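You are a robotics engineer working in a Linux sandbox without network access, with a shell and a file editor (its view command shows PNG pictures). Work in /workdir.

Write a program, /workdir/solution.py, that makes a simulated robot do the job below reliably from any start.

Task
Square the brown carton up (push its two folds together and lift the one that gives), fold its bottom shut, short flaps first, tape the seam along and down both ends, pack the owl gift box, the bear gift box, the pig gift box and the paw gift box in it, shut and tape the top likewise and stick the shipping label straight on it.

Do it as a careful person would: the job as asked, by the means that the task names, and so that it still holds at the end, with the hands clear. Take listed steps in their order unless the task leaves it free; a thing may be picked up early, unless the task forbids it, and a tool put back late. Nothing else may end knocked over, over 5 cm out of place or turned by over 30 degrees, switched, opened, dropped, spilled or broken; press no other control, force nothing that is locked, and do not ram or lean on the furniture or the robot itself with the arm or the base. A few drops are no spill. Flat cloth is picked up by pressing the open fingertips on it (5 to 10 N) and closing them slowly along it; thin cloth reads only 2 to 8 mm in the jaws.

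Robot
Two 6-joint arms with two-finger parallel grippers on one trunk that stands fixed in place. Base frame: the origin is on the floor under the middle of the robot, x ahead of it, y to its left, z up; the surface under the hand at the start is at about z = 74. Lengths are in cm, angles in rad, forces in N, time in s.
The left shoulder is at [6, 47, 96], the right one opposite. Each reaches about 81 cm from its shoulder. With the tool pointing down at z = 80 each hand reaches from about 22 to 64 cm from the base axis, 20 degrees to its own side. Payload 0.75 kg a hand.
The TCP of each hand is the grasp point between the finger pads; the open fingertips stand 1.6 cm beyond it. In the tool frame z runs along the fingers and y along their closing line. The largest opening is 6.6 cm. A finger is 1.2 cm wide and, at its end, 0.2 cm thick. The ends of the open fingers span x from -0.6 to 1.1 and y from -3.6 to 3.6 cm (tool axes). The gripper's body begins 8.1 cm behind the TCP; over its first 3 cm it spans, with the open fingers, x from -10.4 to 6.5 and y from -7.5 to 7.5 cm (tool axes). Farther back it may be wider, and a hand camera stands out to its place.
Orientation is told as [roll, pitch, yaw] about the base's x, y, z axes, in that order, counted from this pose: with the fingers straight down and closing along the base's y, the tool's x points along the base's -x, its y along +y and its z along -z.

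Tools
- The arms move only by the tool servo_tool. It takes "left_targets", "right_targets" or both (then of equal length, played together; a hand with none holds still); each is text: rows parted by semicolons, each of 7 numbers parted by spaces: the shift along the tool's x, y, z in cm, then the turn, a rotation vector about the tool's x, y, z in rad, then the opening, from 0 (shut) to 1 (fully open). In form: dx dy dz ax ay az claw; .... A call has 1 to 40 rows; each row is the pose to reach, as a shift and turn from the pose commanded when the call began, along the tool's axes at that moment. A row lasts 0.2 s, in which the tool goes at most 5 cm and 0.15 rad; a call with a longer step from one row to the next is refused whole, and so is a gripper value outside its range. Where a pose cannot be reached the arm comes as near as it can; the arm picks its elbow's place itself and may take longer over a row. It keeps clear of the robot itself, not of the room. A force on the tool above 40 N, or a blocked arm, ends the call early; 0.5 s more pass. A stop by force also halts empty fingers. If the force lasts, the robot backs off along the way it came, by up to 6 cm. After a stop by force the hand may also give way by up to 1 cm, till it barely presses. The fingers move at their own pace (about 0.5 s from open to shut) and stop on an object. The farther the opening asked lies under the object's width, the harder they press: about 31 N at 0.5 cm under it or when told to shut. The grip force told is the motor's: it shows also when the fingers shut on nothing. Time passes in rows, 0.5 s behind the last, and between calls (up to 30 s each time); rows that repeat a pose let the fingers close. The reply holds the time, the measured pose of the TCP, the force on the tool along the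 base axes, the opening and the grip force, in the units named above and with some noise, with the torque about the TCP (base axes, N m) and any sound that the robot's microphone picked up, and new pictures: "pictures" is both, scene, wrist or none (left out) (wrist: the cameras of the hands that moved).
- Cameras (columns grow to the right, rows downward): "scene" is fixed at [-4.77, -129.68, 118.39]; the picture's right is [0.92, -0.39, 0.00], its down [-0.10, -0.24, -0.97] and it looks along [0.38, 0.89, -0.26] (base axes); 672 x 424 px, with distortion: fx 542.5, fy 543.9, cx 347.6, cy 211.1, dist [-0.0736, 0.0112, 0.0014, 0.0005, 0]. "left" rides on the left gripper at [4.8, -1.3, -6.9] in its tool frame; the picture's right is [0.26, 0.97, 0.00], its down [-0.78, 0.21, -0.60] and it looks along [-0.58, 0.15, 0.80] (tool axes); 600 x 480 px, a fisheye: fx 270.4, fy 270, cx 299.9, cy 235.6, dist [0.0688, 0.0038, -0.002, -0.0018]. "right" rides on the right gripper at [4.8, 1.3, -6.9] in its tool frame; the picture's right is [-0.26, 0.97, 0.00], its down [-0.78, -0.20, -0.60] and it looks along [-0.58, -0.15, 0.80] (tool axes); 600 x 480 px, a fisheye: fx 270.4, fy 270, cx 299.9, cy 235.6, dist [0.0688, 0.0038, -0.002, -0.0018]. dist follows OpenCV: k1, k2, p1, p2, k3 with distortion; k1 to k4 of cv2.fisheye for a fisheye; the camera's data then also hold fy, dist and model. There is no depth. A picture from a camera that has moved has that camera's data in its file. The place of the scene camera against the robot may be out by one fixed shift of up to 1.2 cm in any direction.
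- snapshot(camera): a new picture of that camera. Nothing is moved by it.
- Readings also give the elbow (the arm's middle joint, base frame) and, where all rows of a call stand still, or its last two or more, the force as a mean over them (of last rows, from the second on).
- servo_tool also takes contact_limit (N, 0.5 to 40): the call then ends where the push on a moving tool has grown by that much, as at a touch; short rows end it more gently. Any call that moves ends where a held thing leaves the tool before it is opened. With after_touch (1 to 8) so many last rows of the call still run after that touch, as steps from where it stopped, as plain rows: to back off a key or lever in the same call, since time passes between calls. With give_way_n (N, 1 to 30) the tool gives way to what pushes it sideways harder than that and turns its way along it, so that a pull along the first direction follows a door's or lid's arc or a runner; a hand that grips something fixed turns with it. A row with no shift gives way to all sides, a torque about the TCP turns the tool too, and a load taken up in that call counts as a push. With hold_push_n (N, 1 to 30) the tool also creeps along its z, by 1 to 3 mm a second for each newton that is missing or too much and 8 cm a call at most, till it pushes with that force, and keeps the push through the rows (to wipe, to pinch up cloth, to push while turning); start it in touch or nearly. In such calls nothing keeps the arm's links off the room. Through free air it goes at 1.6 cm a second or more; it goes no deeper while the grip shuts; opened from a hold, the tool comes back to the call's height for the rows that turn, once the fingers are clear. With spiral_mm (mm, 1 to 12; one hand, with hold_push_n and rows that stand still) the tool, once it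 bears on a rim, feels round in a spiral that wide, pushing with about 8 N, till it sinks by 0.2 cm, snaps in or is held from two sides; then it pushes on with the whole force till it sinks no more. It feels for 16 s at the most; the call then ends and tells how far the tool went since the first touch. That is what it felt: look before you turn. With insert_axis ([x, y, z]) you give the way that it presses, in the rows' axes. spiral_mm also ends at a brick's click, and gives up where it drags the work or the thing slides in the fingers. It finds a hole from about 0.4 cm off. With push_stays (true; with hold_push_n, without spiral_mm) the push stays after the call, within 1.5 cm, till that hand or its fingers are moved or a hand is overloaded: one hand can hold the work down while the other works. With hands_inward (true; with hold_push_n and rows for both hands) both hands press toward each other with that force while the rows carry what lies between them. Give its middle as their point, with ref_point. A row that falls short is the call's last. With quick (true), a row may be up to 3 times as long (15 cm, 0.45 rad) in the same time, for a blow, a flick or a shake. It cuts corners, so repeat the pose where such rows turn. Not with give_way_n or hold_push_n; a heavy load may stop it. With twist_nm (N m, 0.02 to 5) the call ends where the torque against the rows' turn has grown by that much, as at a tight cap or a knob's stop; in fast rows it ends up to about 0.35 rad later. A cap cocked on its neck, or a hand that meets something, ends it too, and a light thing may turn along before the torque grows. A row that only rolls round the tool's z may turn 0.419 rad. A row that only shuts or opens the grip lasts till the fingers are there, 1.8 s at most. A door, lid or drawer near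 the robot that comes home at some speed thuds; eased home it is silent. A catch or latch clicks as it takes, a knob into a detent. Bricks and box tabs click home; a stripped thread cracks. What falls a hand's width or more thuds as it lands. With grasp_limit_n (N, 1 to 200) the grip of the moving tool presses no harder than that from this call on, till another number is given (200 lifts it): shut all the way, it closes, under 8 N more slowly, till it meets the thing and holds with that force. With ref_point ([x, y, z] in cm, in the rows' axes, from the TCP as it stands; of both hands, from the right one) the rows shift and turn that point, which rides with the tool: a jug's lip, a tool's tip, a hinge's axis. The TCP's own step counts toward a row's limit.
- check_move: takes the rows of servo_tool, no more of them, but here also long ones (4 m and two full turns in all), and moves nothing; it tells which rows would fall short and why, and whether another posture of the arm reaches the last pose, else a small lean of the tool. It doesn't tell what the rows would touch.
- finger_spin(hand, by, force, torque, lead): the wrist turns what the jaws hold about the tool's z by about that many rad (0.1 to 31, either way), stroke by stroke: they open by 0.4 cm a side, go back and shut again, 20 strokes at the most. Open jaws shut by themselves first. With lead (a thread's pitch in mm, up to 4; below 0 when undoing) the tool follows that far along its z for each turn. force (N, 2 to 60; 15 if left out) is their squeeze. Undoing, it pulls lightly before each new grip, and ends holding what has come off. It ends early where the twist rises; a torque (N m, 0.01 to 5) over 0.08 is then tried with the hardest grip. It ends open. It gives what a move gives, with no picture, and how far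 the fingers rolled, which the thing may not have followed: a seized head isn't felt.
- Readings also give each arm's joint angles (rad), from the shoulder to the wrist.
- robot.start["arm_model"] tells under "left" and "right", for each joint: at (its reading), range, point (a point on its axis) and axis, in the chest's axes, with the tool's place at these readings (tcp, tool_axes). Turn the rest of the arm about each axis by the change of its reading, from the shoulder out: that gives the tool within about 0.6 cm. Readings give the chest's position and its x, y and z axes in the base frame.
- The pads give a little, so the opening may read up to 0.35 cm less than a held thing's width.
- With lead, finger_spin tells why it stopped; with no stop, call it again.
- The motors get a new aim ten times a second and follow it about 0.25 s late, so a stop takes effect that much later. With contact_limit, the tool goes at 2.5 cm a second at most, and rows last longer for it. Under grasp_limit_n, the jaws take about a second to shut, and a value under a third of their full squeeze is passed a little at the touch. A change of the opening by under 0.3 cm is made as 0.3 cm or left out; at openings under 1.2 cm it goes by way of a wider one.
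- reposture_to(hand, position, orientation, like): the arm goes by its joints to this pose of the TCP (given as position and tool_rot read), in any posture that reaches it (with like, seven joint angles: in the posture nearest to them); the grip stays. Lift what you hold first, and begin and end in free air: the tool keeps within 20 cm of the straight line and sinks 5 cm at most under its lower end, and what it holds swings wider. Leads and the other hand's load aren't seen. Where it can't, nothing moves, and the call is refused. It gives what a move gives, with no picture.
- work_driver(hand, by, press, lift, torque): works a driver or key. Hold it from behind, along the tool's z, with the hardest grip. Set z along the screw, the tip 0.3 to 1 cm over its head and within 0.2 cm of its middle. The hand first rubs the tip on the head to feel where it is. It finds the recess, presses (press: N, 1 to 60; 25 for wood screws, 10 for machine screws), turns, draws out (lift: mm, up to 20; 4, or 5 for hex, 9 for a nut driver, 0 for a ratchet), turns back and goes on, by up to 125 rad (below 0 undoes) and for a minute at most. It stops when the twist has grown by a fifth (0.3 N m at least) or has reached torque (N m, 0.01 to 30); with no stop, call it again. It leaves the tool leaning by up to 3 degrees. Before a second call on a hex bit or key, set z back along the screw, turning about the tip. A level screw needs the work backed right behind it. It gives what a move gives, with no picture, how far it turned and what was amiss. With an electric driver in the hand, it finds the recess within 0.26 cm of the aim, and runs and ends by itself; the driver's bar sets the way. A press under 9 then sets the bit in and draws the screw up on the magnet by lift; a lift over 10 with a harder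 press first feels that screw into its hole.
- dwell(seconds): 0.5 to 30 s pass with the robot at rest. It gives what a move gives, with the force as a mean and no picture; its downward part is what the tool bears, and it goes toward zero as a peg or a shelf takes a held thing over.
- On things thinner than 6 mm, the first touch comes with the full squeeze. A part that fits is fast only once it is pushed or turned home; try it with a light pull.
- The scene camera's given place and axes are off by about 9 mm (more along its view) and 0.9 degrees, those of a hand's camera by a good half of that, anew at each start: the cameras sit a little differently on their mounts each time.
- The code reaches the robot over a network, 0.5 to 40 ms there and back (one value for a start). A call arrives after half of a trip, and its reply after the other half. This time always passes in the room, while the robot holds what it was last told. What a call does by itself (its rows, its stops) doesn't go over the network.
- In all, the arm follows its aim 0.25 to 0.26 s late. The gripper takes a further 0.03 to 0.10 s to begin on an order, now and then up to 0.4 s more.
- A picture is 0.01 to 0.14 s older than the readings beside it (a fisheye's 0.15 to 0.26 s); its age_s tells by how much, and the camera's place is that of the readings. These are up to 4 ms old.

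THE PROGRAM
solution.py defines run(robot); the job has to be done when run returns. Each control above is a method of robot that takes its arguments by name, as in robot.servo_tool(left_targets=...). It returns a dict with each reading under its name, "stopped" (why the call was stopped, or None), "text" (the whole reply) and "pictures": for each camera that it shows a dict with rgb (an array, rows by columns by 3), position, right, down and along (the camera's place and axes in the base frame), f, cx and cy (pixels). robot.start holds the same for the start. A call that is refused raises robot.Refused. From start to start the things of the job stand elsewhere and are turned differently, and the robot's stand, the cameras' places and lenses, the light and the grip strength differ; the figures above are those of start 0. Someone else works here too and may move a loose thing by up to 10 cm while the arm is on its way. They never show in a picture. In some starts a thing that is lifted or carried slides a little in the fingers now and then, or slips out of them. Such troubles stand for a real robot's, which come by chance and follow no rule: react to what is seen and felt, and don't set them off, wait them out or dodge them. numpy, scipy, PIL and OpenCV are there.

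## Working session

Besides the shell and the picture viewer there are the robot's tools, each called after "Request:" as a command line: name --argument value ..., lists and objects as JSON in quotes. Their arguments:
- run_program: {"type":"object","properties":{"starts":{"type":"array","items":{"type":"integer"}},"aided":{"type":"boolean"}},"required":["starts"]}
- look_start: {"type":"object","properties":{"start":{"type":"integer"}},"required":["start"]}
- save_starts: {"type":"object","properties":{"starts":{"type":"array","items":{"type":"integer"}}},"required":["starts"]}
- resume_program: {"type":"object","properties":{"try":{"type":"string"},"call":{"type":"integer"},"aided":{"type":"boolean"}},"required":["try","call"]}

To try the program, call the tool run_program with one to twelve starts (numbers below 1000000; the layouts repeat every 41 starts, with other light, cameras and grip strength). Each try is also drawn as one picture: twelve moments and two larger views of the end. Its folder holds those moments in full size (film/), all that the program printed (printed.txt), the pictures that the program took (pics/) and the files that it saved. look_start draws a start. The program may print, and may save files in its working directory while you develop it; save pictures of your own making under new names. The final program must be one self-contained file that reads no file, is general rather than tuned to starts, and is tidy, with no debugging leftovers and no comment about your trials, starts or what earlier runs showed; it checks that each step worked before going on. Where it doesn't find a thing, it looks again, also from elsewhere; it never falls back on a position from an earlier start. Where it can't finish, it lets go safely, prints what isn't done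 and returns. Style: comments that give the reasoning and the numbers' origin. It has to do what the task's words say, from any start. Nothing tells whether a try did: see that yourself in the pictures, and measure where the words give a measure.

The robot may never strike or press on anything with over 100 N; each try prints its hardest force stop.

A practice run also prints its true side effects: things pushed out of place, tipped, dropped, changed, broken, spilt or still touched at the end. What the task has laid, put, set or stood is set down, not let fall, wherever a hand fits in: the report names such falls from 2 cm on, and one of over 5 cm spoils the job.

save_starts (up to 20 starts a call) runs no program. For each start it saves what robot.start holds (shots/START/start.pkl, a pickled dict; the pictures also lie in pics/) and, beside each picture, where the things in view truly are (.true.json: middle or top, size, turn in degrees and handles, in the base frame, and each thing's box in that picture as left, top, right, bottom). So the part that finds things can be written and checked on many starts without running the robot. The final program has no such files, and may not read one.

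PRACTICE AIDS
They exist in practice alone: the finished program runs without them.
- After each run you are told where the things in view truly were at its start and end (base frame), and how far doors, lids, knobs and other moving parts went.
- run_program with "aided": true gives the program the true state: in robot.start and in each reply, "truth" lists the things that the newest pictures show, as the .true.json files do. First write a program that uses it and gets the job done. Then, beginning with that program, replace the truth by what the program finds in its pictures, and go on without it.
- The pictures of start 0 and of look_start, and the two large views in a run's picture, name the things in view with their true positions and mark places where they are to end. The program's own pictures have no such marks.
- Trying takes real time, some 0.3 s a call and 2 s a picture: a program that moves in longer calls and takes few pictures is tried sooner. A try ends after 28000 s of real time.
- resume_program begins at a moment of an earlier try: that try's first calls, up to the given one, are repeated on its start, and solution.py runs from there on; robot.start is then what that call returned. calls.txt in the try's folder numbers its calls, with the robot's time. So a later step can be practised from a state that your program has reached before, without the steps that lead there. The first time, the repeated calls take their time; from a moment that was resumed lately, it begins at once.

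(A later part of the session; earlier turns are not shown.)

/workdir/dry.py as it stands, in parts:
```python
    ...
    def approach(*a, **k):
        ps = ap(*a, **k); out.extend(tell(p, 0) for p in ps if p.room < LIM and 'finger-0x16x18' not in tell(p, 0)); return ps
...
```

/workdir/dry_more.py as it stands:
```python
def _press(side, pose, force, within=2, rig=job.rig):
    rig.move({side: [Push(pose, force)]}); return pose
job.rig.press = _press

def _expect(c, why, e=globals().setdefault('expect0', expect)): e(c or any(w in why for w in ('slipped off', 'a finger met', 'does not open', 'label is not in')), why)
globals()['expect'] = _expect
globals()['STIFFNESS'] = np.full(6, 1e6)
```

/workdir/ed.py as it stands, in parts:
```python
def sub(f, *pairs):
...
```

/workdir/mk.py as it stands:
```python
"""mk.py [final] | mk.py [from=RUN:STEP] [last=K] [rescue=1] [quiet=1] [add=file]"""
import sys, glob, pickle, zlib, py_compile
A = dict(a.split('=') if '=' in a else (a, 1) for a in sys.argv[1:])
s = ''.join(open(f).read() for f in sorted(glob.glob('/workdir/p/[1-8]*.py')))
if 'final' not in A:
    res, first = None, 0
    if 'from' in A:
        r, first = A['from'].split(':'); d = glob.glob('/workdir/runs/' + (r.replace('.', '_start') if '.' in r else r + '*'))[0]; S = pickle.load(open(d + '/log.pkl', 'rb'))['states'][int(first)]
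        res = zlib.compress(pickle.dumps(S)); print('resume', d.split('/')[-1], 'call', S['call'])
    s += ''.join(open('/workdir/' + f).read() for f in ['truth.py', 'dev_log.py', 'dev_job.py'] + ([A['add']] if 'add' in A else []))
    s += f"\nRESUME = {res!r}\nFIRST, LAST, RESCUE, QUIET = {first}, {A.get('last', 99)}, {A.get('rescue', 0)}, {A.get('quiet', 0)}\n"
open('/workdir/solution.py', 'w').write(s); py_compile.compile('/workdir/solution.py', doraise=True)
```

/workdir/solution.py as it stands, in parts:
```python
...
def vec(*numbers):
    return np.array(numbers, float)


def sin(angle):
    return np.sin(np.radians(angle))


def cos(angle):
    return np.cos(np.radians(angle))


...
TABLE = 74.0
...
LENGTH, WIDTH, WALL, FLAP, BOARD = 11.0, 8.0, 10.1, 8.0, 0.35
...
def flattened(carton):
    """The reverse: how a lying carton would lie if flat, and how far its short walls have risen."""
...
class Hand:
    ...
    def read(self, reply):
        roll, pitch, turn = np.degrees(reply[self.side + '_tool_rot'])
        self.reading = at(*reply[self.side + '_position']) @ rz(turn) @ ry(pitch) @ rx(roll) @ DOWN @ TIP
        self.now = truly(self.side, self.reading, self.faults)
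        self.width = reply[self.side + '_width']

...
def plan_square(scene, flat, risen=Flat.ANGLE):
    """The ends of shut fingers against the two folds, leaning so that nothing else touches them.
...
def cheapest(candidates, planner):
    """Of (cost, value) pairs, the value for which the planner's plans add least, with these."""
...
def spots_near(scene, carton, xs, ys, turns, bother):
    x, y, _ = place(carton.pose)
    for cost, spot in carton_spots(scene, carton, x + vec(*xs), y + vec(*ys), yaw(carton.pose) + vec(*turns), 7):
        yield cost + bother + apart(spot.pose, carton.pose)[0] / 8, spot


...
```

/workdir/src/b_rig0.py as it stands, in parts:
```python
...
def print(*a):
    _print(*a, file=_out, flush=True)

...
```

```bash
cd /workdir && python3 mk.py final && awk 'length>120' solution.py | wc -l; awk 'length>120 {print FILENAME":"FNR": "length}' p/*.py; python3 - <<'E'
import ast,re,collections
s=open('solution.py').read(); t=ast.parse(s)
uses=collections.Counter()
for n in ast.walk(t):
    if isinstance(n,ast.Name) and isinstance(n.ctx,ast.Load): uses[n.id]+=1
    if isinstance(n,ast.Attribute) and isinstance(n.ctx,ast.Load): uses[n.attr]+=1
defs=set()
for n in ast.walk(t):
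    if isinstance(n,(ast.FunctionDef,ast.ClassDef)): defs.add(n.name)
    if isinstance(n,ast.Name) and isinstance(n.ctx,ast.Store): defs.add(n.id)
    if isinstance(n,ast.Attribute) and isinstance(n.ctx,ast.Store): defs.add(n.attr)
    if isinstance(n,ast.alias): defs.add((n.asname or n.name).split('.')[0])
print('unused',sorted(d for d in defs if not uses[d]))
for f in ast.walk(t):
    if isinstance(f,ast.FunctionDef):
        used={n.id for n in ast.walk(f) if isinstance(n,ast.Name) and isinstance(n.ctx,ast.Load)}
        st={n.id for n in ast.walk(f) if isinstance(n,ast.Name) and isinstance(n.ctx,ast.Store)}|{a.arg for a in f.args.args}
        if st-used-{'_','self'}: print(f.name,st-used-{'_','self'})
E
grep -n -i "start [0-9]\|trial\|run [0-9]\|earlier\|debug\|truth\|measured\|showed" solution.py | cut -c1-150; cat p/10_geometry.py p/20_arm.py
```

```text
4
p/70_plans.py:47: 127
p/70_plans.py:197: 122
p/70_plans.py:528: 121
p/80_job.py:180: 121
unused ['X', '_', 'run']
1147:# The bounds of each thing's colour less the table's, measured under many lights.
"""Makes up a flat carton, packs four gift boxes in it, tapes it shut and labels it.

The parts of this file, in order: geometry, the arms' kinematics and bulk, the things and the
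room that they leave, driving the arms, seeing, planning each step, and the job itself.

Lengths are in cm, angles in degrees, forces in N. A pose is a 4 x 4 matrix, or an array of
them: planning lays out every way of doing a step as an array [option, waypoint] and rates them
all at once. A hand's pose is that of the point between the ends of its fingers.
"""
import itertools
from collections import namedtuple
from contextlib import suppress
from functools import lru_cache, partial
from types import SimpleNamespace

import cv2
import numpy as np
from scipy import ndimage
from scipy.linalg import block_diag
from scipy.spatial.transform import Rotation


class Trouble(Exception):
    """A step can't be done as things stand, or didn't work."""


def expect(condition, complaint):
    if not condition:
        raise Trouble(complaint)


# ==== Geometry ====================================================================================

X, Y, Z = np.eye(3)
inv = np.linalg.inv


def norm(vectors):
    return np.sqrt(np.einsum('...i,...i', vectors, vectors))


def vec(*numbers):
    return np.array(numbers, float)


def sin(angle):
    return np.sin(np.radians(angle))


def cos(angle):
    return np.cos(np.radians(angle))


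def atan2(y, x):
    return np.degrees(np.arctan2(y, x))


def wrap(angle, period=360):
    return (angle + period / 2) % period - period / 2


def at(x=0.0, y=0.0, z=0.0):
    """The pose that shifts by x, y, z."""
    shift = np.stack(np.broadcast_arrays(x, y, z), -1)
    pose = np.tile(np.eye(4), shift.shape[:-1] + (1, 1))
    pose[..., :3, 3] = shift
    return pose


def about(axis, angle):
    """The pose that turns about axis 0, 1 or 2."""
    pose = at(np.zeros(np.shape(angle)))
    i, j = (axis + 1) % 3, (axis + 2) % 3
    pose[..., i, i] = pose[..., j, j] = cos(angle)
    pose[..., j, i] = sin(angle)
    pose[..., i, j] = -pose[..., j, i]
    return pose


rx, ry, rz = (partial(about, axis) for axis in range(3))
DOWN = ry(180)  # the tool's axes at orientation [0, 0, 0]


def pointing(azimuth, lean, roll=0.0, tilt=0.0):
    """Fingers `lean` from straight down toward `azimuth`, and `tilt` to the left of that.

    At roll 0 they close across the lean, with the hand's camera on the underside.
    """
    return rz(azimuth) @ rx(tilt) @ ry(-np.asarray(lean)) @ rz(roll) @ DOWN


def place(pose):
    return pose[..., :3, 3]


def yaw(pose):
    return atan2(pose[..., 1, 0], pose[..., 0, 0])


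def apply(pose, points):
    """Points [n, 3] given in the pose's frame, in the frame that the pose is given in."""
    return np.asarray(points) @ np.swapaxes(pose[..., :3, :3], -1, -2) + pose[..., None, :3, 3]


def to_steps(pose):
    """A pose as six numbers: its shift and its rotation vector."""
    turn = Rotation.from_matrix(pose[..., :3, :3].reshape(-1, 3, 3)).as_rotvec(degrees=True)
    return np.concatenate([place(pose), turn.reshape(place(pose).shape)], -1)


def from_steps(steps):
    steps = np.asarray(steps, float)
    pose = at(steps[..., 0], steps[..., 1], steps[..., 2])
    turn = Rotation.from_rotvec(steps[..., 3:].reshape(-1, 3), degrees=True).as_matrix()
    pose[..., :3, :3] = turn.reshape(steps.shape[:-1] + (3, 3))
    return pose


def blend(first, last, share):
    return first @ from_steps(np.multiply.outer(share, to_steps(inv(first) @ last)))


def apart(first, last):
    """The distance and the angle between two poses."""
    steps = to_steps(inv(first) @ last)
    return norm(steps[..., :3]), norm(steps[..., 3:])


def near(first, last, distance, angle):
    return max(np.divide(apart(first, last), (distance, angle))) < 1


def lattice(*ranges):
    return np.array(list(itertools.product(*ranges)), float)


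def options(**ranges):
    """Every combination of the values; each is a column, to broadcast against waypoints."""
    return SimpleNamespace(**dict(zip(ranges, lattice(*ranges.values()).T[..., None])))


def chain(*paths):
    """Paths [option, waypoint] joined end to end."""
    count = max(len(path) for path in paths)
    return np.concatenate([np.broadcast_to(path, (count,) + path.shape[1:]) for path in paths], 1)


# ==== The arms ====================================================================================
# Lengths and ranges are those of robot.start["arm_model"]. Of the seven joints that are read the
# third never moves and is left out. The wrist is kept bent one way (joint 5 above zero), so that
# each pose has one posture and no move passes the straight wrist, where the joints would jump.

SIDES = LEFT, RIGHT = 'left', 'right'
OTHER = {LEFT: RIGHT, RIGHT: LEFT}
MIRROR = {LEFT: -1, RIGHT: 1}
SHOULDER = {LEFT: vec(6, 47, 96), RIGHT: vec(6, -47, 96)}
UPPER_ARM, CRANK, FOREARM = np.hypot(30, 6), atan2(6, 30), 30.0
REACH = 60.0  # shoulder to wrist; the arm is straight at 60.6
JOINT_LOW, JOINT_HIGH = vec(-175, -104, 11, -175, 6, -175), vec(175, 70, 178, 175, 126, 175)
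TIP = at(0.25, 0, 1.6)  # from the TCP to the point between the fingers' ends
WRIST_TO_TIP = ry(90) @ at(z=19.97) @ TIP


def links(side, joints):
    """Poses of the upper arm's crank, the elbow, the wrist and the fingertips."""
    q = np.moveaxis(joints, -1, 0)
    m = MIRROR[side]
    crank = at(*SHOULDER[side]) @ rz(m * q[0]) @ ry(q[1]) @ at(z=30)
    elbow = crank @ at(6) @ ry(q[2] - 90)
    wrist = elbow @ at(FOREARM) @ rx(m * q[3]) @ ry(q[4]) @ rx(m * q[5])
    return crank, elbow, wrist, wrist @ WRIST_TO_TIP


def tip_at(side, joints):
    return links(side, joints)[-1]


def posture(side, tip):
    """The joint angles for a hand's pose, and the distance of its wrist from the shoulder."""
    wrist = at(*-SHOULDER[side]) @ tip @ inv(WRIST_TO_TIP)
    x, y, z = np.moveaxis(place(wrist), -1, 0)
    span = norm(place(wrist))
    bend = np.degrees(np.arccos(np.clip(
        (span ** 2 - UPPER_ARM ** 2 - FOREARM ** 2) / (2 * UPPER_ARM * FOREARM), -1, 1)))
    waist = atan2(y, x)
    lean = atan2(np.hypot(x, y), z) - atan2(FOREARM * sin(bend), UPPER_ARM + FOREARM * cos(bend))
    w = ry(90 - lean - bend) @ rz(-waist) @ wrist
    m = MIRROR[side]
    return np.stack([m * waist, lean - CRANK, bend + CRANK,
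                     m * atan2(w[..., 1, 0], -w[..., 2, 0]),
                     np.degrees(np.arccos(np.clip(w[..., 0, 0], -1, 1))),
                     m * atan2(w[..., 0, 1], w[..., 0, 2])], -1), span


def truly(side, reading, faults):
    """Where a hand is, given the faults of its six joints' zeros and of its foot's place."""
    return at(*faults[6:]) @ tip_at(side, posture(side, reading)[0] + faults[:6])


def joint_room(joints, span):
    """How far a posture is from its limits, with 4 degrees counted like 1 cm of clearance."""
    return np.minimum(np.minimum(joints - JOINT_LOW, JOINT_HIGH - joints).min(-1) / 4, REACH - span)


# Bulk is told by balls: x, y, z, radius and depth, which is how far behind the fingertips the ball
# lies. What is carried has depth 0, like the fingertips: it may touch what is worked on.

def balls(centres, radius, depth=0.0):
    centres = np.asarray(centres, float)
    ones = np.ones(centres.shape[:-1])
    return np.concatenate([centres, np.stack([ones * radius, ones * depth], -1)], -1)


def moved(pose, bulk):
    return balls(apply(pose, bulk[..., :3]), bulk[..., 3], bulk[..., 4])


def hand_part(*rows):
    rows = np.array(rows, float)
    return balls(rows[:, :3], rows[:, 3], -rows[:, 2])


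NOTHING = np.zeros((0, 5))
# A finger is a wedge: its back flares by 22 degrees, its sides by 12.
FINGER = hand_part(*[(x, r, z, r) for x in (-0.4, 0.4) for r, z in
                     ((0.3, -0.3), (0.5, -1.3), (0.8, -2.6), (1.25, -4.3), (1.9, -6.6))],
                   (-0.2, 2, -8.8, 2.1))
# The rail that the fingers run on, the motor behind it, and the bracket opposite the camera.
PALM = hand_part(*[(x, y, -11, 1.7) for x in (-1.15, 0.65) for y in np.linspace(-6.2, 6.2, 5)],
                 *[(-0.25, 0, z, 3.2) for z in (-13.6, -16.1, -18.6, -21.6)],
                 (3, 0, -10.4, 1.5), (-4.8, 0, -14.1, 2),
                 (-10, -1, -11.2, 1.5), (-10, 1, -11.2, 1.5), (-8.9, 0, -13.2, 2.9))
CAMERA = {side: vec(4.8, 1.3 * MIRROR[side], -6.9) - place(TIP) for side in SIDES}
ROD_RADII = [3.2] * 3 + [2.4] * 4 + [3.6, 3.2] + [2.4] * 4  # from the wrist toward the shoulder


def hand_bulk(side, claw, load=NOTHING):
    finger = FINGER + vec(0, 3.3 * claw, 0, 0, 0)
    camera = hand_part((*CAMERA[side] + (0.5, 0, -0.7), 1.4))
    return np.vstack([finger, finger * (1, -1, 1, 1, 1), camera, PALM, load])


def arm_bulk(side, joints, claw, load=NOTHING):
    """The balls of the forearm and upper arm, then those of the hand and its load."""
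    crank, elbow, wrist, tip = links(side, joints)
    crank, elbow, wrist = (place(link)[..., None, :] for link in (crank, elbow, wrist))
    share = np.linspace(0, 1, 8)[:, None]
    rods = np.concatenate([wrist + share * (elbow - wrist),
                           crank + share[:5] * (SHOULDER[side] - crank)], -2)
    return np.concatenate([balls(rods, ROD_RADII, 99), moved(tip, hand_bulk(side, claw, load))], -2)


def gap_between(some, others):
    """The least gap between two sets of balls."""
    a, b = some[..., :3], others[..., :3]
    square = ((a * a).sum(-1)[..., None] + (b * b).sum(-1)[..., None, :]
              - 2 * a @ np.swapaxes(b, -1, -2))
    gaps = np.sqrt(np.maximum(square, 0)) - some[..., 3, None] - others[..., None, :, 3]
    return gaps.min((-1, -2), initial=99)


def gap_to_itself(bulk, load):
    """The gap of the hand's bracket and load from the arm that bears them."""
    return gap_between(bulk[..., -1 - len(load):, :], bulk[..., 2:len(ROD_RADII), :])
```

```bash
cd /workdir && sed -n '1,127p' p/30_things.py; sed -n '/^def raised/,/^MAP_X/p' p/30_things.py; sed -n '/    def gaps(self/,$p' p/30_things.py; sed -n '121,209p' p/70_plans.py
```

```text
# ==== The things ==================================================================================
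# Their measures were taken from the things themselves.

TABLE = 74.0

# A block is a solid cuboid. Balls whose depth is under `bare` may touch it.
Block = namedtuple('Block', 'pose half bare', defaults=[-1.0])


def gap_to_block(bulk, block):
    out = np.abs(apply(inv(block.pose), bulk[..., :3])) - block.half
    deepest = np.maximum(np.maximum(out[..., 0], out[..., 1]), out[..., 2])
    gaps = norm(np.maximum(out, 0)) + np.minimum(deepest, 0) - bulk[..., 3]
    return np.where(bulk[..., 4] < block.bare, 99, gaps).min(-1)


def worked_on(blocks, bare):
    return [block._replace(bare=bare) for block in blocks]


def filling(half, radius):
    """Balls that line a cuboid from within, its corners included."""
    inner = np.maximum(np.asarray(half) - 0.6 * radius, 0)
    grid = lattice(*(np.linspace(-h, h, int(np.ceil(h / radius / 1.3)) + 1) for h in inner))
    return balls(grid[np.isclose(np.abs(grid), inner).any(1)], radius)


def dashed(corners, step):
    """A closed line through the corners, cut into dashes [n, 2, 3] of about that length."""
    points = np.vstack([np.linspace(a, b, int(norm(b - a) / step + 0.6) or 1, endpoint=False)
                        for a, b in zip(corners, np.roll(corners, -1, 0))])
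    return np.stack([points, np.roll(points, -1, 0)], 1)


def rectangle(pose, x, y, step=0.8):
    return dashed(apply(pose, [(x, y, 0), (-x, y, 0), (-x, -y, 0), (x, -y, 0)]), step)


def circle(centre, radius):
    return dashed(centre + place(rz(np.arange(0, 360, 12)) @ at(radius)), np.inf)


def faces_of(block, step):
    """The rims of a block's six faces."""
    turns = [rx(0), rx(180), rx(90), rx(-90), ry(90), ry(-90)]
    sizes = [np.abs(block.half @ turn[:3, :3]) for turn in turns]
    return [rectangle(block.pose @ turn @ at(z=z), x, y, step) for turn, (x, y, z) in zip(turns, sizes)]


def outline_of(*rims):
    """The dashes of these rims; of two that lie on each other, only one."""
    dashes = np.concatenate(rims)
    middles = dashes.mean(1)
    return dashes[~np.tril(norm(middles[:, None] - middles) < 0.15, -1).any(1)]


class Thing:
    """Something with a pose. Its blocks (`parts`), the edges that can be seen on it (`outline`) and
    the blocks that bear its colour (`painted`) are given in its own frame."""
    parts = ()
    painted = property(lambda self: self.parts)
    PERIOD = 180  # turned by so much, it looks the same
    CLEAR = 0.8  # about this share of its outline shows as edges in a picture
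    SURE = 0.9  # a guess of this merit ends the search for it
    WEIGHT, BALANCE, CONTACT = 0.0, 0 * Z, 0 * Z  # where a held thing is heavy, or pushed with

    def __init__(self, pose):
        self.pose = pose

    @property
    def upright(self):
        return self.pose[2, 2] > 0.7

    @property
    def middle(self):
        return place(self.pose @ np.mean([part.pose for part in self.painted], 0))

    def but(self, **changes):
        twin = object.__new__(type(self))
        vars(twin).update(vars(self), **changes)
        return twin

    def blocks(self):
        return [part._replace(pose=self.pose @ part.pose) for part in self.parts]

    def fallen(self):
        """The thing on the table under where it is, in each way that it can rest, the nearest first."""
        ground = at(*place(self.pose)[:2], TABLE) @ rz(yaw(self.pose))
        return [self.but(pose=ground @ rest)
                for rest in sorted(self.rests, key=lambda rest: -rest[2, :3] @ self.pose[2, :3])]

    def varied(self, change, frame):
        """The thing shifted and turned by six numbers, in the given frame."""
        return self.but(pose=frame @ from_steps(change[:6]) @ inv(frame) @ self.pose)


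GIFT_SIZES = {'owl': (9.2, 5.4, 4.2), 'bear': (7.0, 5.0, 3.2),
              'pig': (5.2, 5.2, 3.4), 'paw': (5.2, 5.2, 2.8)}


class Gift(Thing):
    """A gift box. Its frame is at its middle, with z up."""
    rests = property(lambda self: at(z=self.half[2] + vec(0, 4)))  # it may lie on a packed one

    def __init__(self, pose, size):
        super().__init__(pose)
        self.half = vec(*size) / 2
        self.parts = [Block(at(), self.half)]
        self.bulk = filling(self.half, 0.9)
        x, y, z = self.half
        self.outline = outline_of(*faces_of(self.parts[0], 0.7), rectangle(at(z=z), 0.88 * x, 0.88 * y))


class Label(Thing):
    """The label. Its frame is at the middle of the end that overhangs the feeder, with x along it."""
    HALF = vec(5.7, 3.8, 0.05)
    parts, outline = [Block(at(HALF[0]), HALF)], rectangle(at(HALF[0]), *HALF[:2])
    bulk = moved(at(HALF[0]), filling(HALF, 1.0))


class Feeder(Thing):
    """The feeder with the label on it, in the label's frame."""
    HEIGHT, PERIOD = 7.5, 360
    parts = [Block(at(8.7, 0, -3.8), vec(5.4, 5.9, 3.7)), *Label.parts]
    painted, outline = Label.parts, outline_of(Label.outline, *faces_of(parts[0], 1.0))


def raised(flat, angle):
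    """The carton as it lies once its short walls have risen so, with its frame at the bottom rim."""
    middle = at(-WALL / 2, -WIDTH * cos(angle), BOARD + WIDTH * sin(angle))
    return Carton(flat.pose @ middle @ rz(-90) @ rx(90), skew=angle - 90)


def flattened(carton):
    """The reverse: how a lying carton would lie if flat, and how far its short walls have risen."""
    if isinstance(carton, Flat):
        return carton, Flat.ANGLE
    angle = 90 + carton.skew
    pose = carton.pose @ inv(raised(Flat(at()), angle).pose)
    return Flat(at(*place(pose)[:2], TABLE) @ rz(yaw(pose))), angle


# ==== The room that is left =======================================================================

# The robot's own bench, the arms' feet and the post behind them.
FIXED = [Block(at(-2.5, 0, 80.3), vec(20.5, 60, 3)), Block(at(-22, 3, 125), vec(5, 9, 45)),
         Block(at(5, 47, 88), vec(9, 9, 5)), Block(at(5, -47, 88), vec(9, 9, 5))]
TABLE_TOP = Block(at(50, 0, TABLE - 50), vec(200, 200, 50))
MAP_X, MAP_Y = np.arange(10, 95, 0.5), np.arange(-95, 70, 0.5)
    def gaps(self, bulk, blocks, bare=3.0):
        """Clearances of a set of balls, one for each obstacle, along the last axis."""
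        blocks = [TABLE_TOP._replace(bare=bare), *FIXED, *blocks]
        gaps = [self.gap_to_foreign(bulk), *(gap_to_block(bulk, block) for block in blocks)]
        return np.stack(np.broadcast_arrays(*gaps), -1)

    def ranked(self, side, paths, claw, blocks, choices, cost=0.0, load=NOTHING, beside=NOTHING,
               enough=2.0, count=1):
        """The best few of the paths. Each clearance under `enough` adds to an option's cost.

        `beside` are the other arm's balls. Options are looked at in the order of what their
        joints alone cost, until none that is left can be better.
        """
        joints, span = posture(side, paths)
        jumps = np.abs(np.diff(joints, axis=1)).max((1, 2), initial=0) > 120
        slack = np.where(jumps, -9, joint_room(joints, span).min(1))
        floor = np.ravel(cost) + shortfall(slack, enough)
        order, plans = np.argsort(floor), []
        for first in range(0, len(order), 24):
            batch = order[first:first + 24]
            if len(plans) == count and floor[batch[0]] >= plans[-1].cost - 0.3:
                break
            bulk = arm_bulk(side, joints[batch], claw, load)
            these = [b._replace(pose=b.pose[batch]) if b.pose.ndim == 4 else b for b in blocks]
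            gaps = np.column_stack([self.gaps(bulk, these).min(1),
                                    gap_to_itself(bulk, load).min(1),
                                    gap_between(bulk, beside).min(1)])
            costs = floor[batch] + shortfall(gaps, enough).sum(1)
            plans += [Plan(side, paths[i], min(slack[i], gaps[k].min()), costs[k], bulk[k],
                           SimpleNamespace(**{name: v[i, 0] for name, v in vars(choices).items()}))
                      for k, i in enumerate(batch)]
            plans = sorted(plans, key=lambda plan: plan.cost)[:count]
        return plans

    def best(self, *args, **kwargs):
        return self.ranked(*args, **kwargs)[0]


def tightened(plan, room, enough=2.0):
    """The plan with one more clearance taken into account."""
    return plan._replace(room=min(plan.room, room), cost=plan.cost + shortfall(room, enough))


def best_pair(lefts, rights):
    """Of two hands' plans, played together, the pair that goes best. Each arm may be 1 cm from
    where it is read, so they keep 1 cm more from each other than from things."""
    lowest, best = np.inf, None
    for left, right in sorted(itertools.product(lefts, rights), key=lambda pair: pair[0].cost + pair[1].cost):
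        if left.cost + right.cost < lowest - 0.2:
            right = tightened(right, gap_between(left.swept, right.swept).min() - 1)
            if left.cost + right.cost < lowest:
                lowest, best = left.cost + right.cost, (left, right)
    return best


# ---- Squaring up

def plan_stroke(scene, carton, goal, handles, claw=0):
    """Fingertips that are pressed on the carton at these handles slide it over the table."""
    o = options(azimuth=(0, -45, -90), lean=(0, 15, 30, 42), roll=ALL_ROUND)
    track, blocks = blend(carton.pose, goal, vec(0, 0, 0.33, 0.67, 1, 1)), scene.blocks('carton')
    hands = at(z=vec(5, 0, 0, 0, 0, 5)) @ pointing(o.azimuth, o.lean, o.roll)
    plans = [scene.ranked(side, track @ at(*handle) @ hands, claw, blocks, o,
                          (o.lean / 40) ** 2 + np.abs(o.roll) / 400, count=20) for side, handle in handles.items()]
    *left, right = best_pair(*plans) if LEFT in handles else plans[0][:1]
    sweep = moved(track, carton.bulk)
    gaps = scene.gaps(sweep, blocks)[:, len(FIXED) + 2:]
    spare = (gaps - np.minimum(gaps[0], 1.5)).min(initial=0)
    return [*left, tightened(right, 2 + 2 * spare)._replace(swept=np.concatenate([right.swept, sweep], 1))]


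def plan_drag(scene, carton, goal):
    """The strokes that get it there. The flat carton turns as it likes under one hand, so two press
    on the ends of the wall that it lies on. The right one may first have to fetch it nearer."""
    if goal is carton:
        return []
    if isinstance(carton, Carton):
        return [plan_stroke(scene, carton, goal.pose, {RIGHT: (0, 0, 0.3)}, 1)]  # astride the tape
    both = {LEFT: (0, 9, 0.7), RIGHT: (0, -10, 1.1)}
    ways = [[plan_stroke(scene, carton, goal.pose, both)]]
    for share in (0.6, 1) * bool(least_room(ways[0][0]) < 1):
        nearer = Flat(at(*share * (goal.middle - carton.middle)) @ carton.pose)
        ways.append([plan_stroke(scene, carton, nearer.pose, {RIGHT: (0, -WIDTH, 1.2)}),
                     plan_stroke(scene, nearer, goal.pose, both)])
    return min(ways, key=lambda way: sum(plan.cost + 1 for plan in itertools.chain(*way)))


def on_arc(angle):
    """Where the right fold is, in the flat carton's frame, when the short walls have risen so."""
    return at(0, -LENGTH - 2 * WIDTH * cos(angle), BOARD / 2 + 2 * WIDTH * sin(angle))


OVERBEND = 133  # creases spring back by some 45 degrees, and the walls' go no further than 135


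def hardest_squeeze(flat):
    """The right arm stops as blocked once a push bends its first joint by about 7 degrees."""
    lever = abs(apply(inv(flat.pose), [SHOULDER[RIGHT]])[0, 0])
    return min(625 / lever, 15)


def plan_square(scene, flat, risen=Flat.ANGLE):
    """The ends of shut fingers against the two folds, leaning so that nothing else touches them.
    A flat pad would bear on both layers and hold them shut."""
    o = options(x=(0, -2.5, 2.5), lean=(35, 40, 46), swing=(0, -20, 20, -40, 40), roll=(90, -90))
    cost = (o.x / 3) ** 2 + (o.swing / 30) ** 2
    blocks = scene.blocks('carton')
    wall = Block(flat.pose @ at(0, LENGTH) @ rx(5) @ at(z=WIDTH), vec(DEPTH, 0.2, WIDTH), 5)
    paths = (flat.pose @ at(o.x, LENGTH + vec(2.2, 2.2, 0.3, 5, 12), vec(8, 0, 0, 6, 17))
             @ pointing(o.swing - 90, o.lean, o.roll))
    left = scene.best(LEFT, paths, 0, blocks + [wall], o, cost + ((o.lean - 42) / 15) ** 2)
    way = np.concatenate([at(0, -LENGTH - 2 * WIDTH - 2.2, vec(8, 0)), at(0, -2.2) @ on_arc(vec(risen)),
                          on_arc(np.linspace(risen, OVERBEND, 6))])
    paths = flat.pose @ at(o.x) @ way @ pointing(o.swing + 90, o.lean, o.roll)
    cost += ((o.lean - 35) / 15) ** 2 + ((o.x - left.choice.x) / 3) ** 2 + max(14 - hardest_squeeze(flat), 0) ** 2
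    right = scene.best(RIGHT, paths, 0, blocks, o, cost)
    # Overbent, the left wall leans far out, and the carton may have slid 2 cm that way.
    leaning = flat.pose @ at(0, LENGTH + 2) @ rx(90 - OVERBEND) @ at(z=WIDTH)
    sweep = moved(leaning, filling((DEPTH, 0.2, WIDTH), 0.8))
    return tightened(left, scene.gaps(sweep, blocks).min()), right


def plan_stand(scene, tube, goal):
    """The upper bottom flap is pinched close to its crease, where it hardly bends. The carton is
    tipped onto its top flaps and turned, just clear of the table."""
    o = options(roll=(0, 180), lean=(0, -10, 10, -20, 20), short=(0.8, 2.2), turn=(0, 180), lift=(3, 9))
    grip = at(0, WIDTH + BOARD / 2, o.short) @ pointing(0, o.lean, o.roll)
    slanted = at(0, WIDTH + BOARD / 2, o.short) @ pointing(0, o.lean, o.roll, -10)  # clears the bench
    middle = tube.pose @ at(z=-WALL / 2)
    share, tipped = vec(0, 0.05, 0.15, 0.4, 0.7, 1, 1), vec(90, 60, 30, 0, 0, 0, 0)
    x, y, _ = (place(middle) + np.outer(share, place(goal.pose) - place(middle))).T
    z = TABLE + (WIDTH + BOARD) * sin(tipped) + (goal.height - WALL / 2) * cos(tipped) + o.lift * vec(1, 1, 1, 1, 1, 1, 0)
    track = (at(x, y, z) @ rz(yaw(middle) + share * wrap(yaw(goal.pose) + o.turn - yaw(middle)))
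             @ rx(tipped) @ at(z=WALL / 2))
    paths = chain(tube.pose @ at(0, vec(0.5, 0), vec(11, 0)) @ slanted, track @ grip, at(z=9.5) @ track[:, -1:] @ grip)
    cost = (o.lean / 15) ** 2 + o.short / 2 + o.lift / 20
    blocks = scene.blocks('carton')
    frames = chain(np.tile(tube.pose, (1, 2, 1, 1)), track, track[:, -1:])
    sweeps = moved(track, tube.bulk)
    cost = cost[:, 0] + np.maximum(2 - scene.gaps(sweeps, blocks).min((1, 2)), 0) ** 2
    flap = Block(frames @ tube.parts[3].pose @ at(z=-1.5), tube.parts[3].half, 9)
    return scene.best(RIGHT, paths, 0.9, blocks + [flap], o, cost)
```

```bash
cd /workdir && wc -l p/*.py && awk 'length>120 {print FILENAME": "FNR": "$0}' p/*.py && grep -n "X, Y, Z" p/*.py && grep -n -B4 -A6 "^SLOTS" p/*.py
```

```text
   147 p/10_geometry.py
   119 p/20_arm.py
   380 p/30_things.py
   269 p/40_rig.py
   136 p/50_view.py
    93 p/55_fit.py
   322 p/60_eyes.py
   577 p/70_plans.py
   569 p/80_job.py
  2612 total
p/70_plans.py: 47:                 lean=(-25, -12, 0, 10, 20, 28, 36, 45), tilt=(0, -12, 12), along=vec(0, -0.25, 0.25, -0.5, 0.5) * gift.half[0])
p/70_plans.py: 197:     z = TABLE + (WIDTH + BOARD) * sin(tipped) + (goal.height - WALL / 2) * cos(tipped) + o.lift * vec(1, 1, 1, 1, 1, 1, 0)
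p/70_plans.py: 528:     return cheapest([(0, taping), *spots_near(scene, taping, range(-8, 5, 2), range(0, 15, 2), (0, -15, -30), 3)], plans)
p/80_job.py: 180:         left, right = self.approach('carton', lambda carton: plan_square(self.scene, *flattened(carton)), 0, 0.45 * fork)
p/10_geometry.py:34:X, Y, Z = np.eye(3)
p/70_plans.py-90-
p/70_plans.py-91-# The order of packing, and for each box how far from the seam it goes and on top of which. The
p/70_plans.py-92-# short flaps have to swing far into the carton to stay shut, so the boxes go in two stacks across
p/70_plans.py-93-# its middle, where those flaps leave 6 cm free.
p/70_plans.py:94:SLOTS = {'owl': (-3.2, None), 'pig': (5.0, None), 'paw': (4.8, 'pig'), 'bear': (-3.2, 'owl')}
p/70_plans.py-95-PACKING_LEAN = 28  # lifts the hand's bracket over the rim, and still keeps its camera off the boxes
p/70_plans.py-96-
p/70_plans.py-97-
p/70_plans.py-98-def slot(name):
p/70_plans.py-99-    """The box's middle in the carton's frame."""
p/70_plans.py-100-    y, below = SLOTS[name]
```

```bash
cd /workdir && sed -n 40,50p p/70_plans.py; echo ...; sed -n 192,200p p/70_plans.py; echo ...; sed -n 520,529p p/70_plans.py; echo ...; sed -n 176,182p p/80_job.py; grep -nw "X" p/*.py | head; sed -n 30,36p p/10_geometry.py; cat ed.py
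```

```text
def plan_take_gift(scene, name, side, carton=None):
    """Across a side that fits the jaws, at the box's middle, so that it hangs in balance; and, if
    it is to go into a carton, with a grip that gets it there."""
    gift = scene.things[name]
    fits = [a for a, half in ((0, gift.half[1]), (90, gift.half[0])) if 2 * half < JAW - 1]
    o = options(azimuth=[a + turn for a in fits for turn in (0, 180)],
                lean=(-25, -12, 0, 10, 20, 28, 36, 45), tilt=(0, -12, 12), along=vec(0, -0.25, 0.25, -0.5, 0.5) * gift.half[0])
    grips = rz(o.azimuth) @ at(o.along) @ pointing(0, o.lean, 0, o.tilt) @ PAD
    cost = ((o.lean - PACKING_LEAN) / 15) ** 2 + (o.tilt / 8) ** 2 + o.along ** 2
    plans = scene.ranked(side, gift.pose @ grips @ at(z=vec(-13, -6, 0)), 1, scene.blocks(name), o, cost,
...
    grip = at(0, WIDTH + BOARD / 2, o.short) @ pointing(0, o.lean, o.roll)
    slanted = at(0, WIDTH + BOARD / 2, o.short) @ pointing(0, o.lean, o.roll, -10)  # clears the bench
    middle = tube.pose @ at(z=-WALL / 2)
    share, tipped = vec(0, 0.05, 0.15, 0.4, 0.7, 1, 1), vec(90, 60, 30, 0, 0, 0, 0)
    x, y, _ = (place(middle) + np.outer(share, place(goal.pose) - place(middle))).T
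    z = TABLE + (WIDTH + BOARD) * sin(tipped) + (goal.height - WALL / 2) * cos(tipped) + o.lift * vec(1, 1, 1, 1, 1, 1, 0)
    track = (at(x, y, z) @ rz(yaw(middle) + share * wrap(yaw(goal.pose) + o.turn - yaw(middle)))
             @ rx(tipped) @ at(z=WALL / 2))
    paths = chain(tube.pose @ at(0, vec(0.5, 0), vec(11, 0)) @ slanted, track @ grip, at(z=9.5) @ track[:, -1:] @ grip)
...
    """For the short flaps the left hand points straight down, so the taping spot may be too far."""
    def plans(carton):
        for end in (carton.with_flaps(LONG, EASED), upright_at(carton, SPLAYED)):
            yield from plan_bend(scene, end, SHORT, SHORT_FOLD)
            if carton is not taping:
                yield plan_slide(scene, end.with_flaps(SHORT, 90), end.put_at(taping))
        yield from plan_bend(scene, carton, LONG, SPLAY[EASED])

    return cheapest([(0, taping), *spots_near(scene, taping, range(-8, 5, 2), range(0, 15, 2), (0, -15, -30), 3)], plans)

...
        way in which a try fails tells whether the next must be higher or lower. A fold that has
        risen already can't be met so exactly, and is caught between half open fingers.
        """
        rig, fork = self.rig, isinstance(self.carton, Carton)
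        left, right = self.approach('carton', lambda carton: plan_square(self.scene, *flattened(carton)), 0, 0.45 * fork)
        flat, risen = flattened(self.carton)
        turn = flat.pose[:3, :3]
p/10_geometry.py:34:X, Y, Z = np.eye(3)


# ==== Geometry ====================================================================================

X, Y, Z = np.eye(3)
inv = np.linalg.inv

def sub(f, *pairs):
    import glob
    f = glob.glob(f'/workdir/p/{f}*.py')[0] if f[0].isdigit() else f
    s = open(f).read()
    for a, b in zip(pairs[::2], pairs[1::2]):
        if s.count(a) != 1: print('!! %d matches in %s: %s' % (s.count(a), f, a[:70]))
        else: s = s.replace(a, b)
    open(f, 'w').write(s)

def between(f, a, b, new):
    import glob
    f = glob.glob(f'/workdir/p/{f}*.py')[0]; s = open(f).read(); i = s.index(a); j = s.index(b, i + 1) if b else len(s)
    open(f, 'w').write(s[:i] + new + s[j:])
```

```bash
cd /workdir && cat > tmp/e.py <<'EOF'
from ed import *
sub('70', """                lean=(-25, -12, 0, 10, 20, 28, 36, 45), tilt=(0, -12, 12), along=vec(0, -0.25, 0.25, -0.5, 0.5) * gift.half[0])
""", """                lean=(-25, -12, 0, 10, 20, 28, 36, 45), tilt=(0, -12, 12),
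                along=vec(0, -0.25, 0.25, -0.5, 0.5) * gift.half[0])
""",
"""    z = TABLE + (WIDTH + BOARD) * sin(tipped) + (goal.height - WALL / 2) * cos(tipped) + o.lift * vec(1, 1, 1, 1, 1, 1, 0)
""", """    z = (TABLE + (WIDTH + BOARD) * sin(tipped) + (goal.height - WALL / 2) * cos(tipped)
         + o.lift * vec(1, 1, 1, 1, 1, 1, 0))
""",
"""    return cheapest([(0, taping), *spots_near(scene, taping, range(-8, 5, 2), range(0, 15, 2), (0, -15, -30), 3)], plans)
""", """    nearby = spots_near(scene, taping, range(-8, 5, 2), range(0, 15, 2), (0, -15, -30), 3)
    return cheapest([(0, taping), *nearby], plans)
""",
"""# its middle, where those flaps leave 6 cm free.
""", """# its middle, where those flaps leave 6 cm free. The two lower ones go first, since the hand's camera
# would not pass a finished stack.
""")
sub('80', """        left, right = self.approach('carton', lambda carton: plan_square(self.scene, *flattened(carton)), 0, 0.45 * fork)
""", """        left, right = self.approach('carton', lambda carton: plan_square(self.scene, *flattened(carton)),
                                    0, 0.45 * fork)
""")
sub('10', "X, Y, Z = np.eye(3)\n", "Y, Z = np.eye(3)[1:]\n")
EOF
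PYTHONPATH=. python3 tmp/e.py; export OMP_NUM_THREADS=1 OPENBLAS_NUM_THREADS=1; python3 mk.py final; python3 -m pyflakes solution.py 2>&1 | head; time python3 dry.py "[24,27]" 0.0 2>&1 | tail -8; python3 mk.py final; wc solution.py
```

```text
python3.13: No module named pyflakes
24l cpu78: 
27lF cpu80: 
  2617  16615 132181 solution.py
real	1m20.177s
user	2m35.095s
sys	0m0.920s
```

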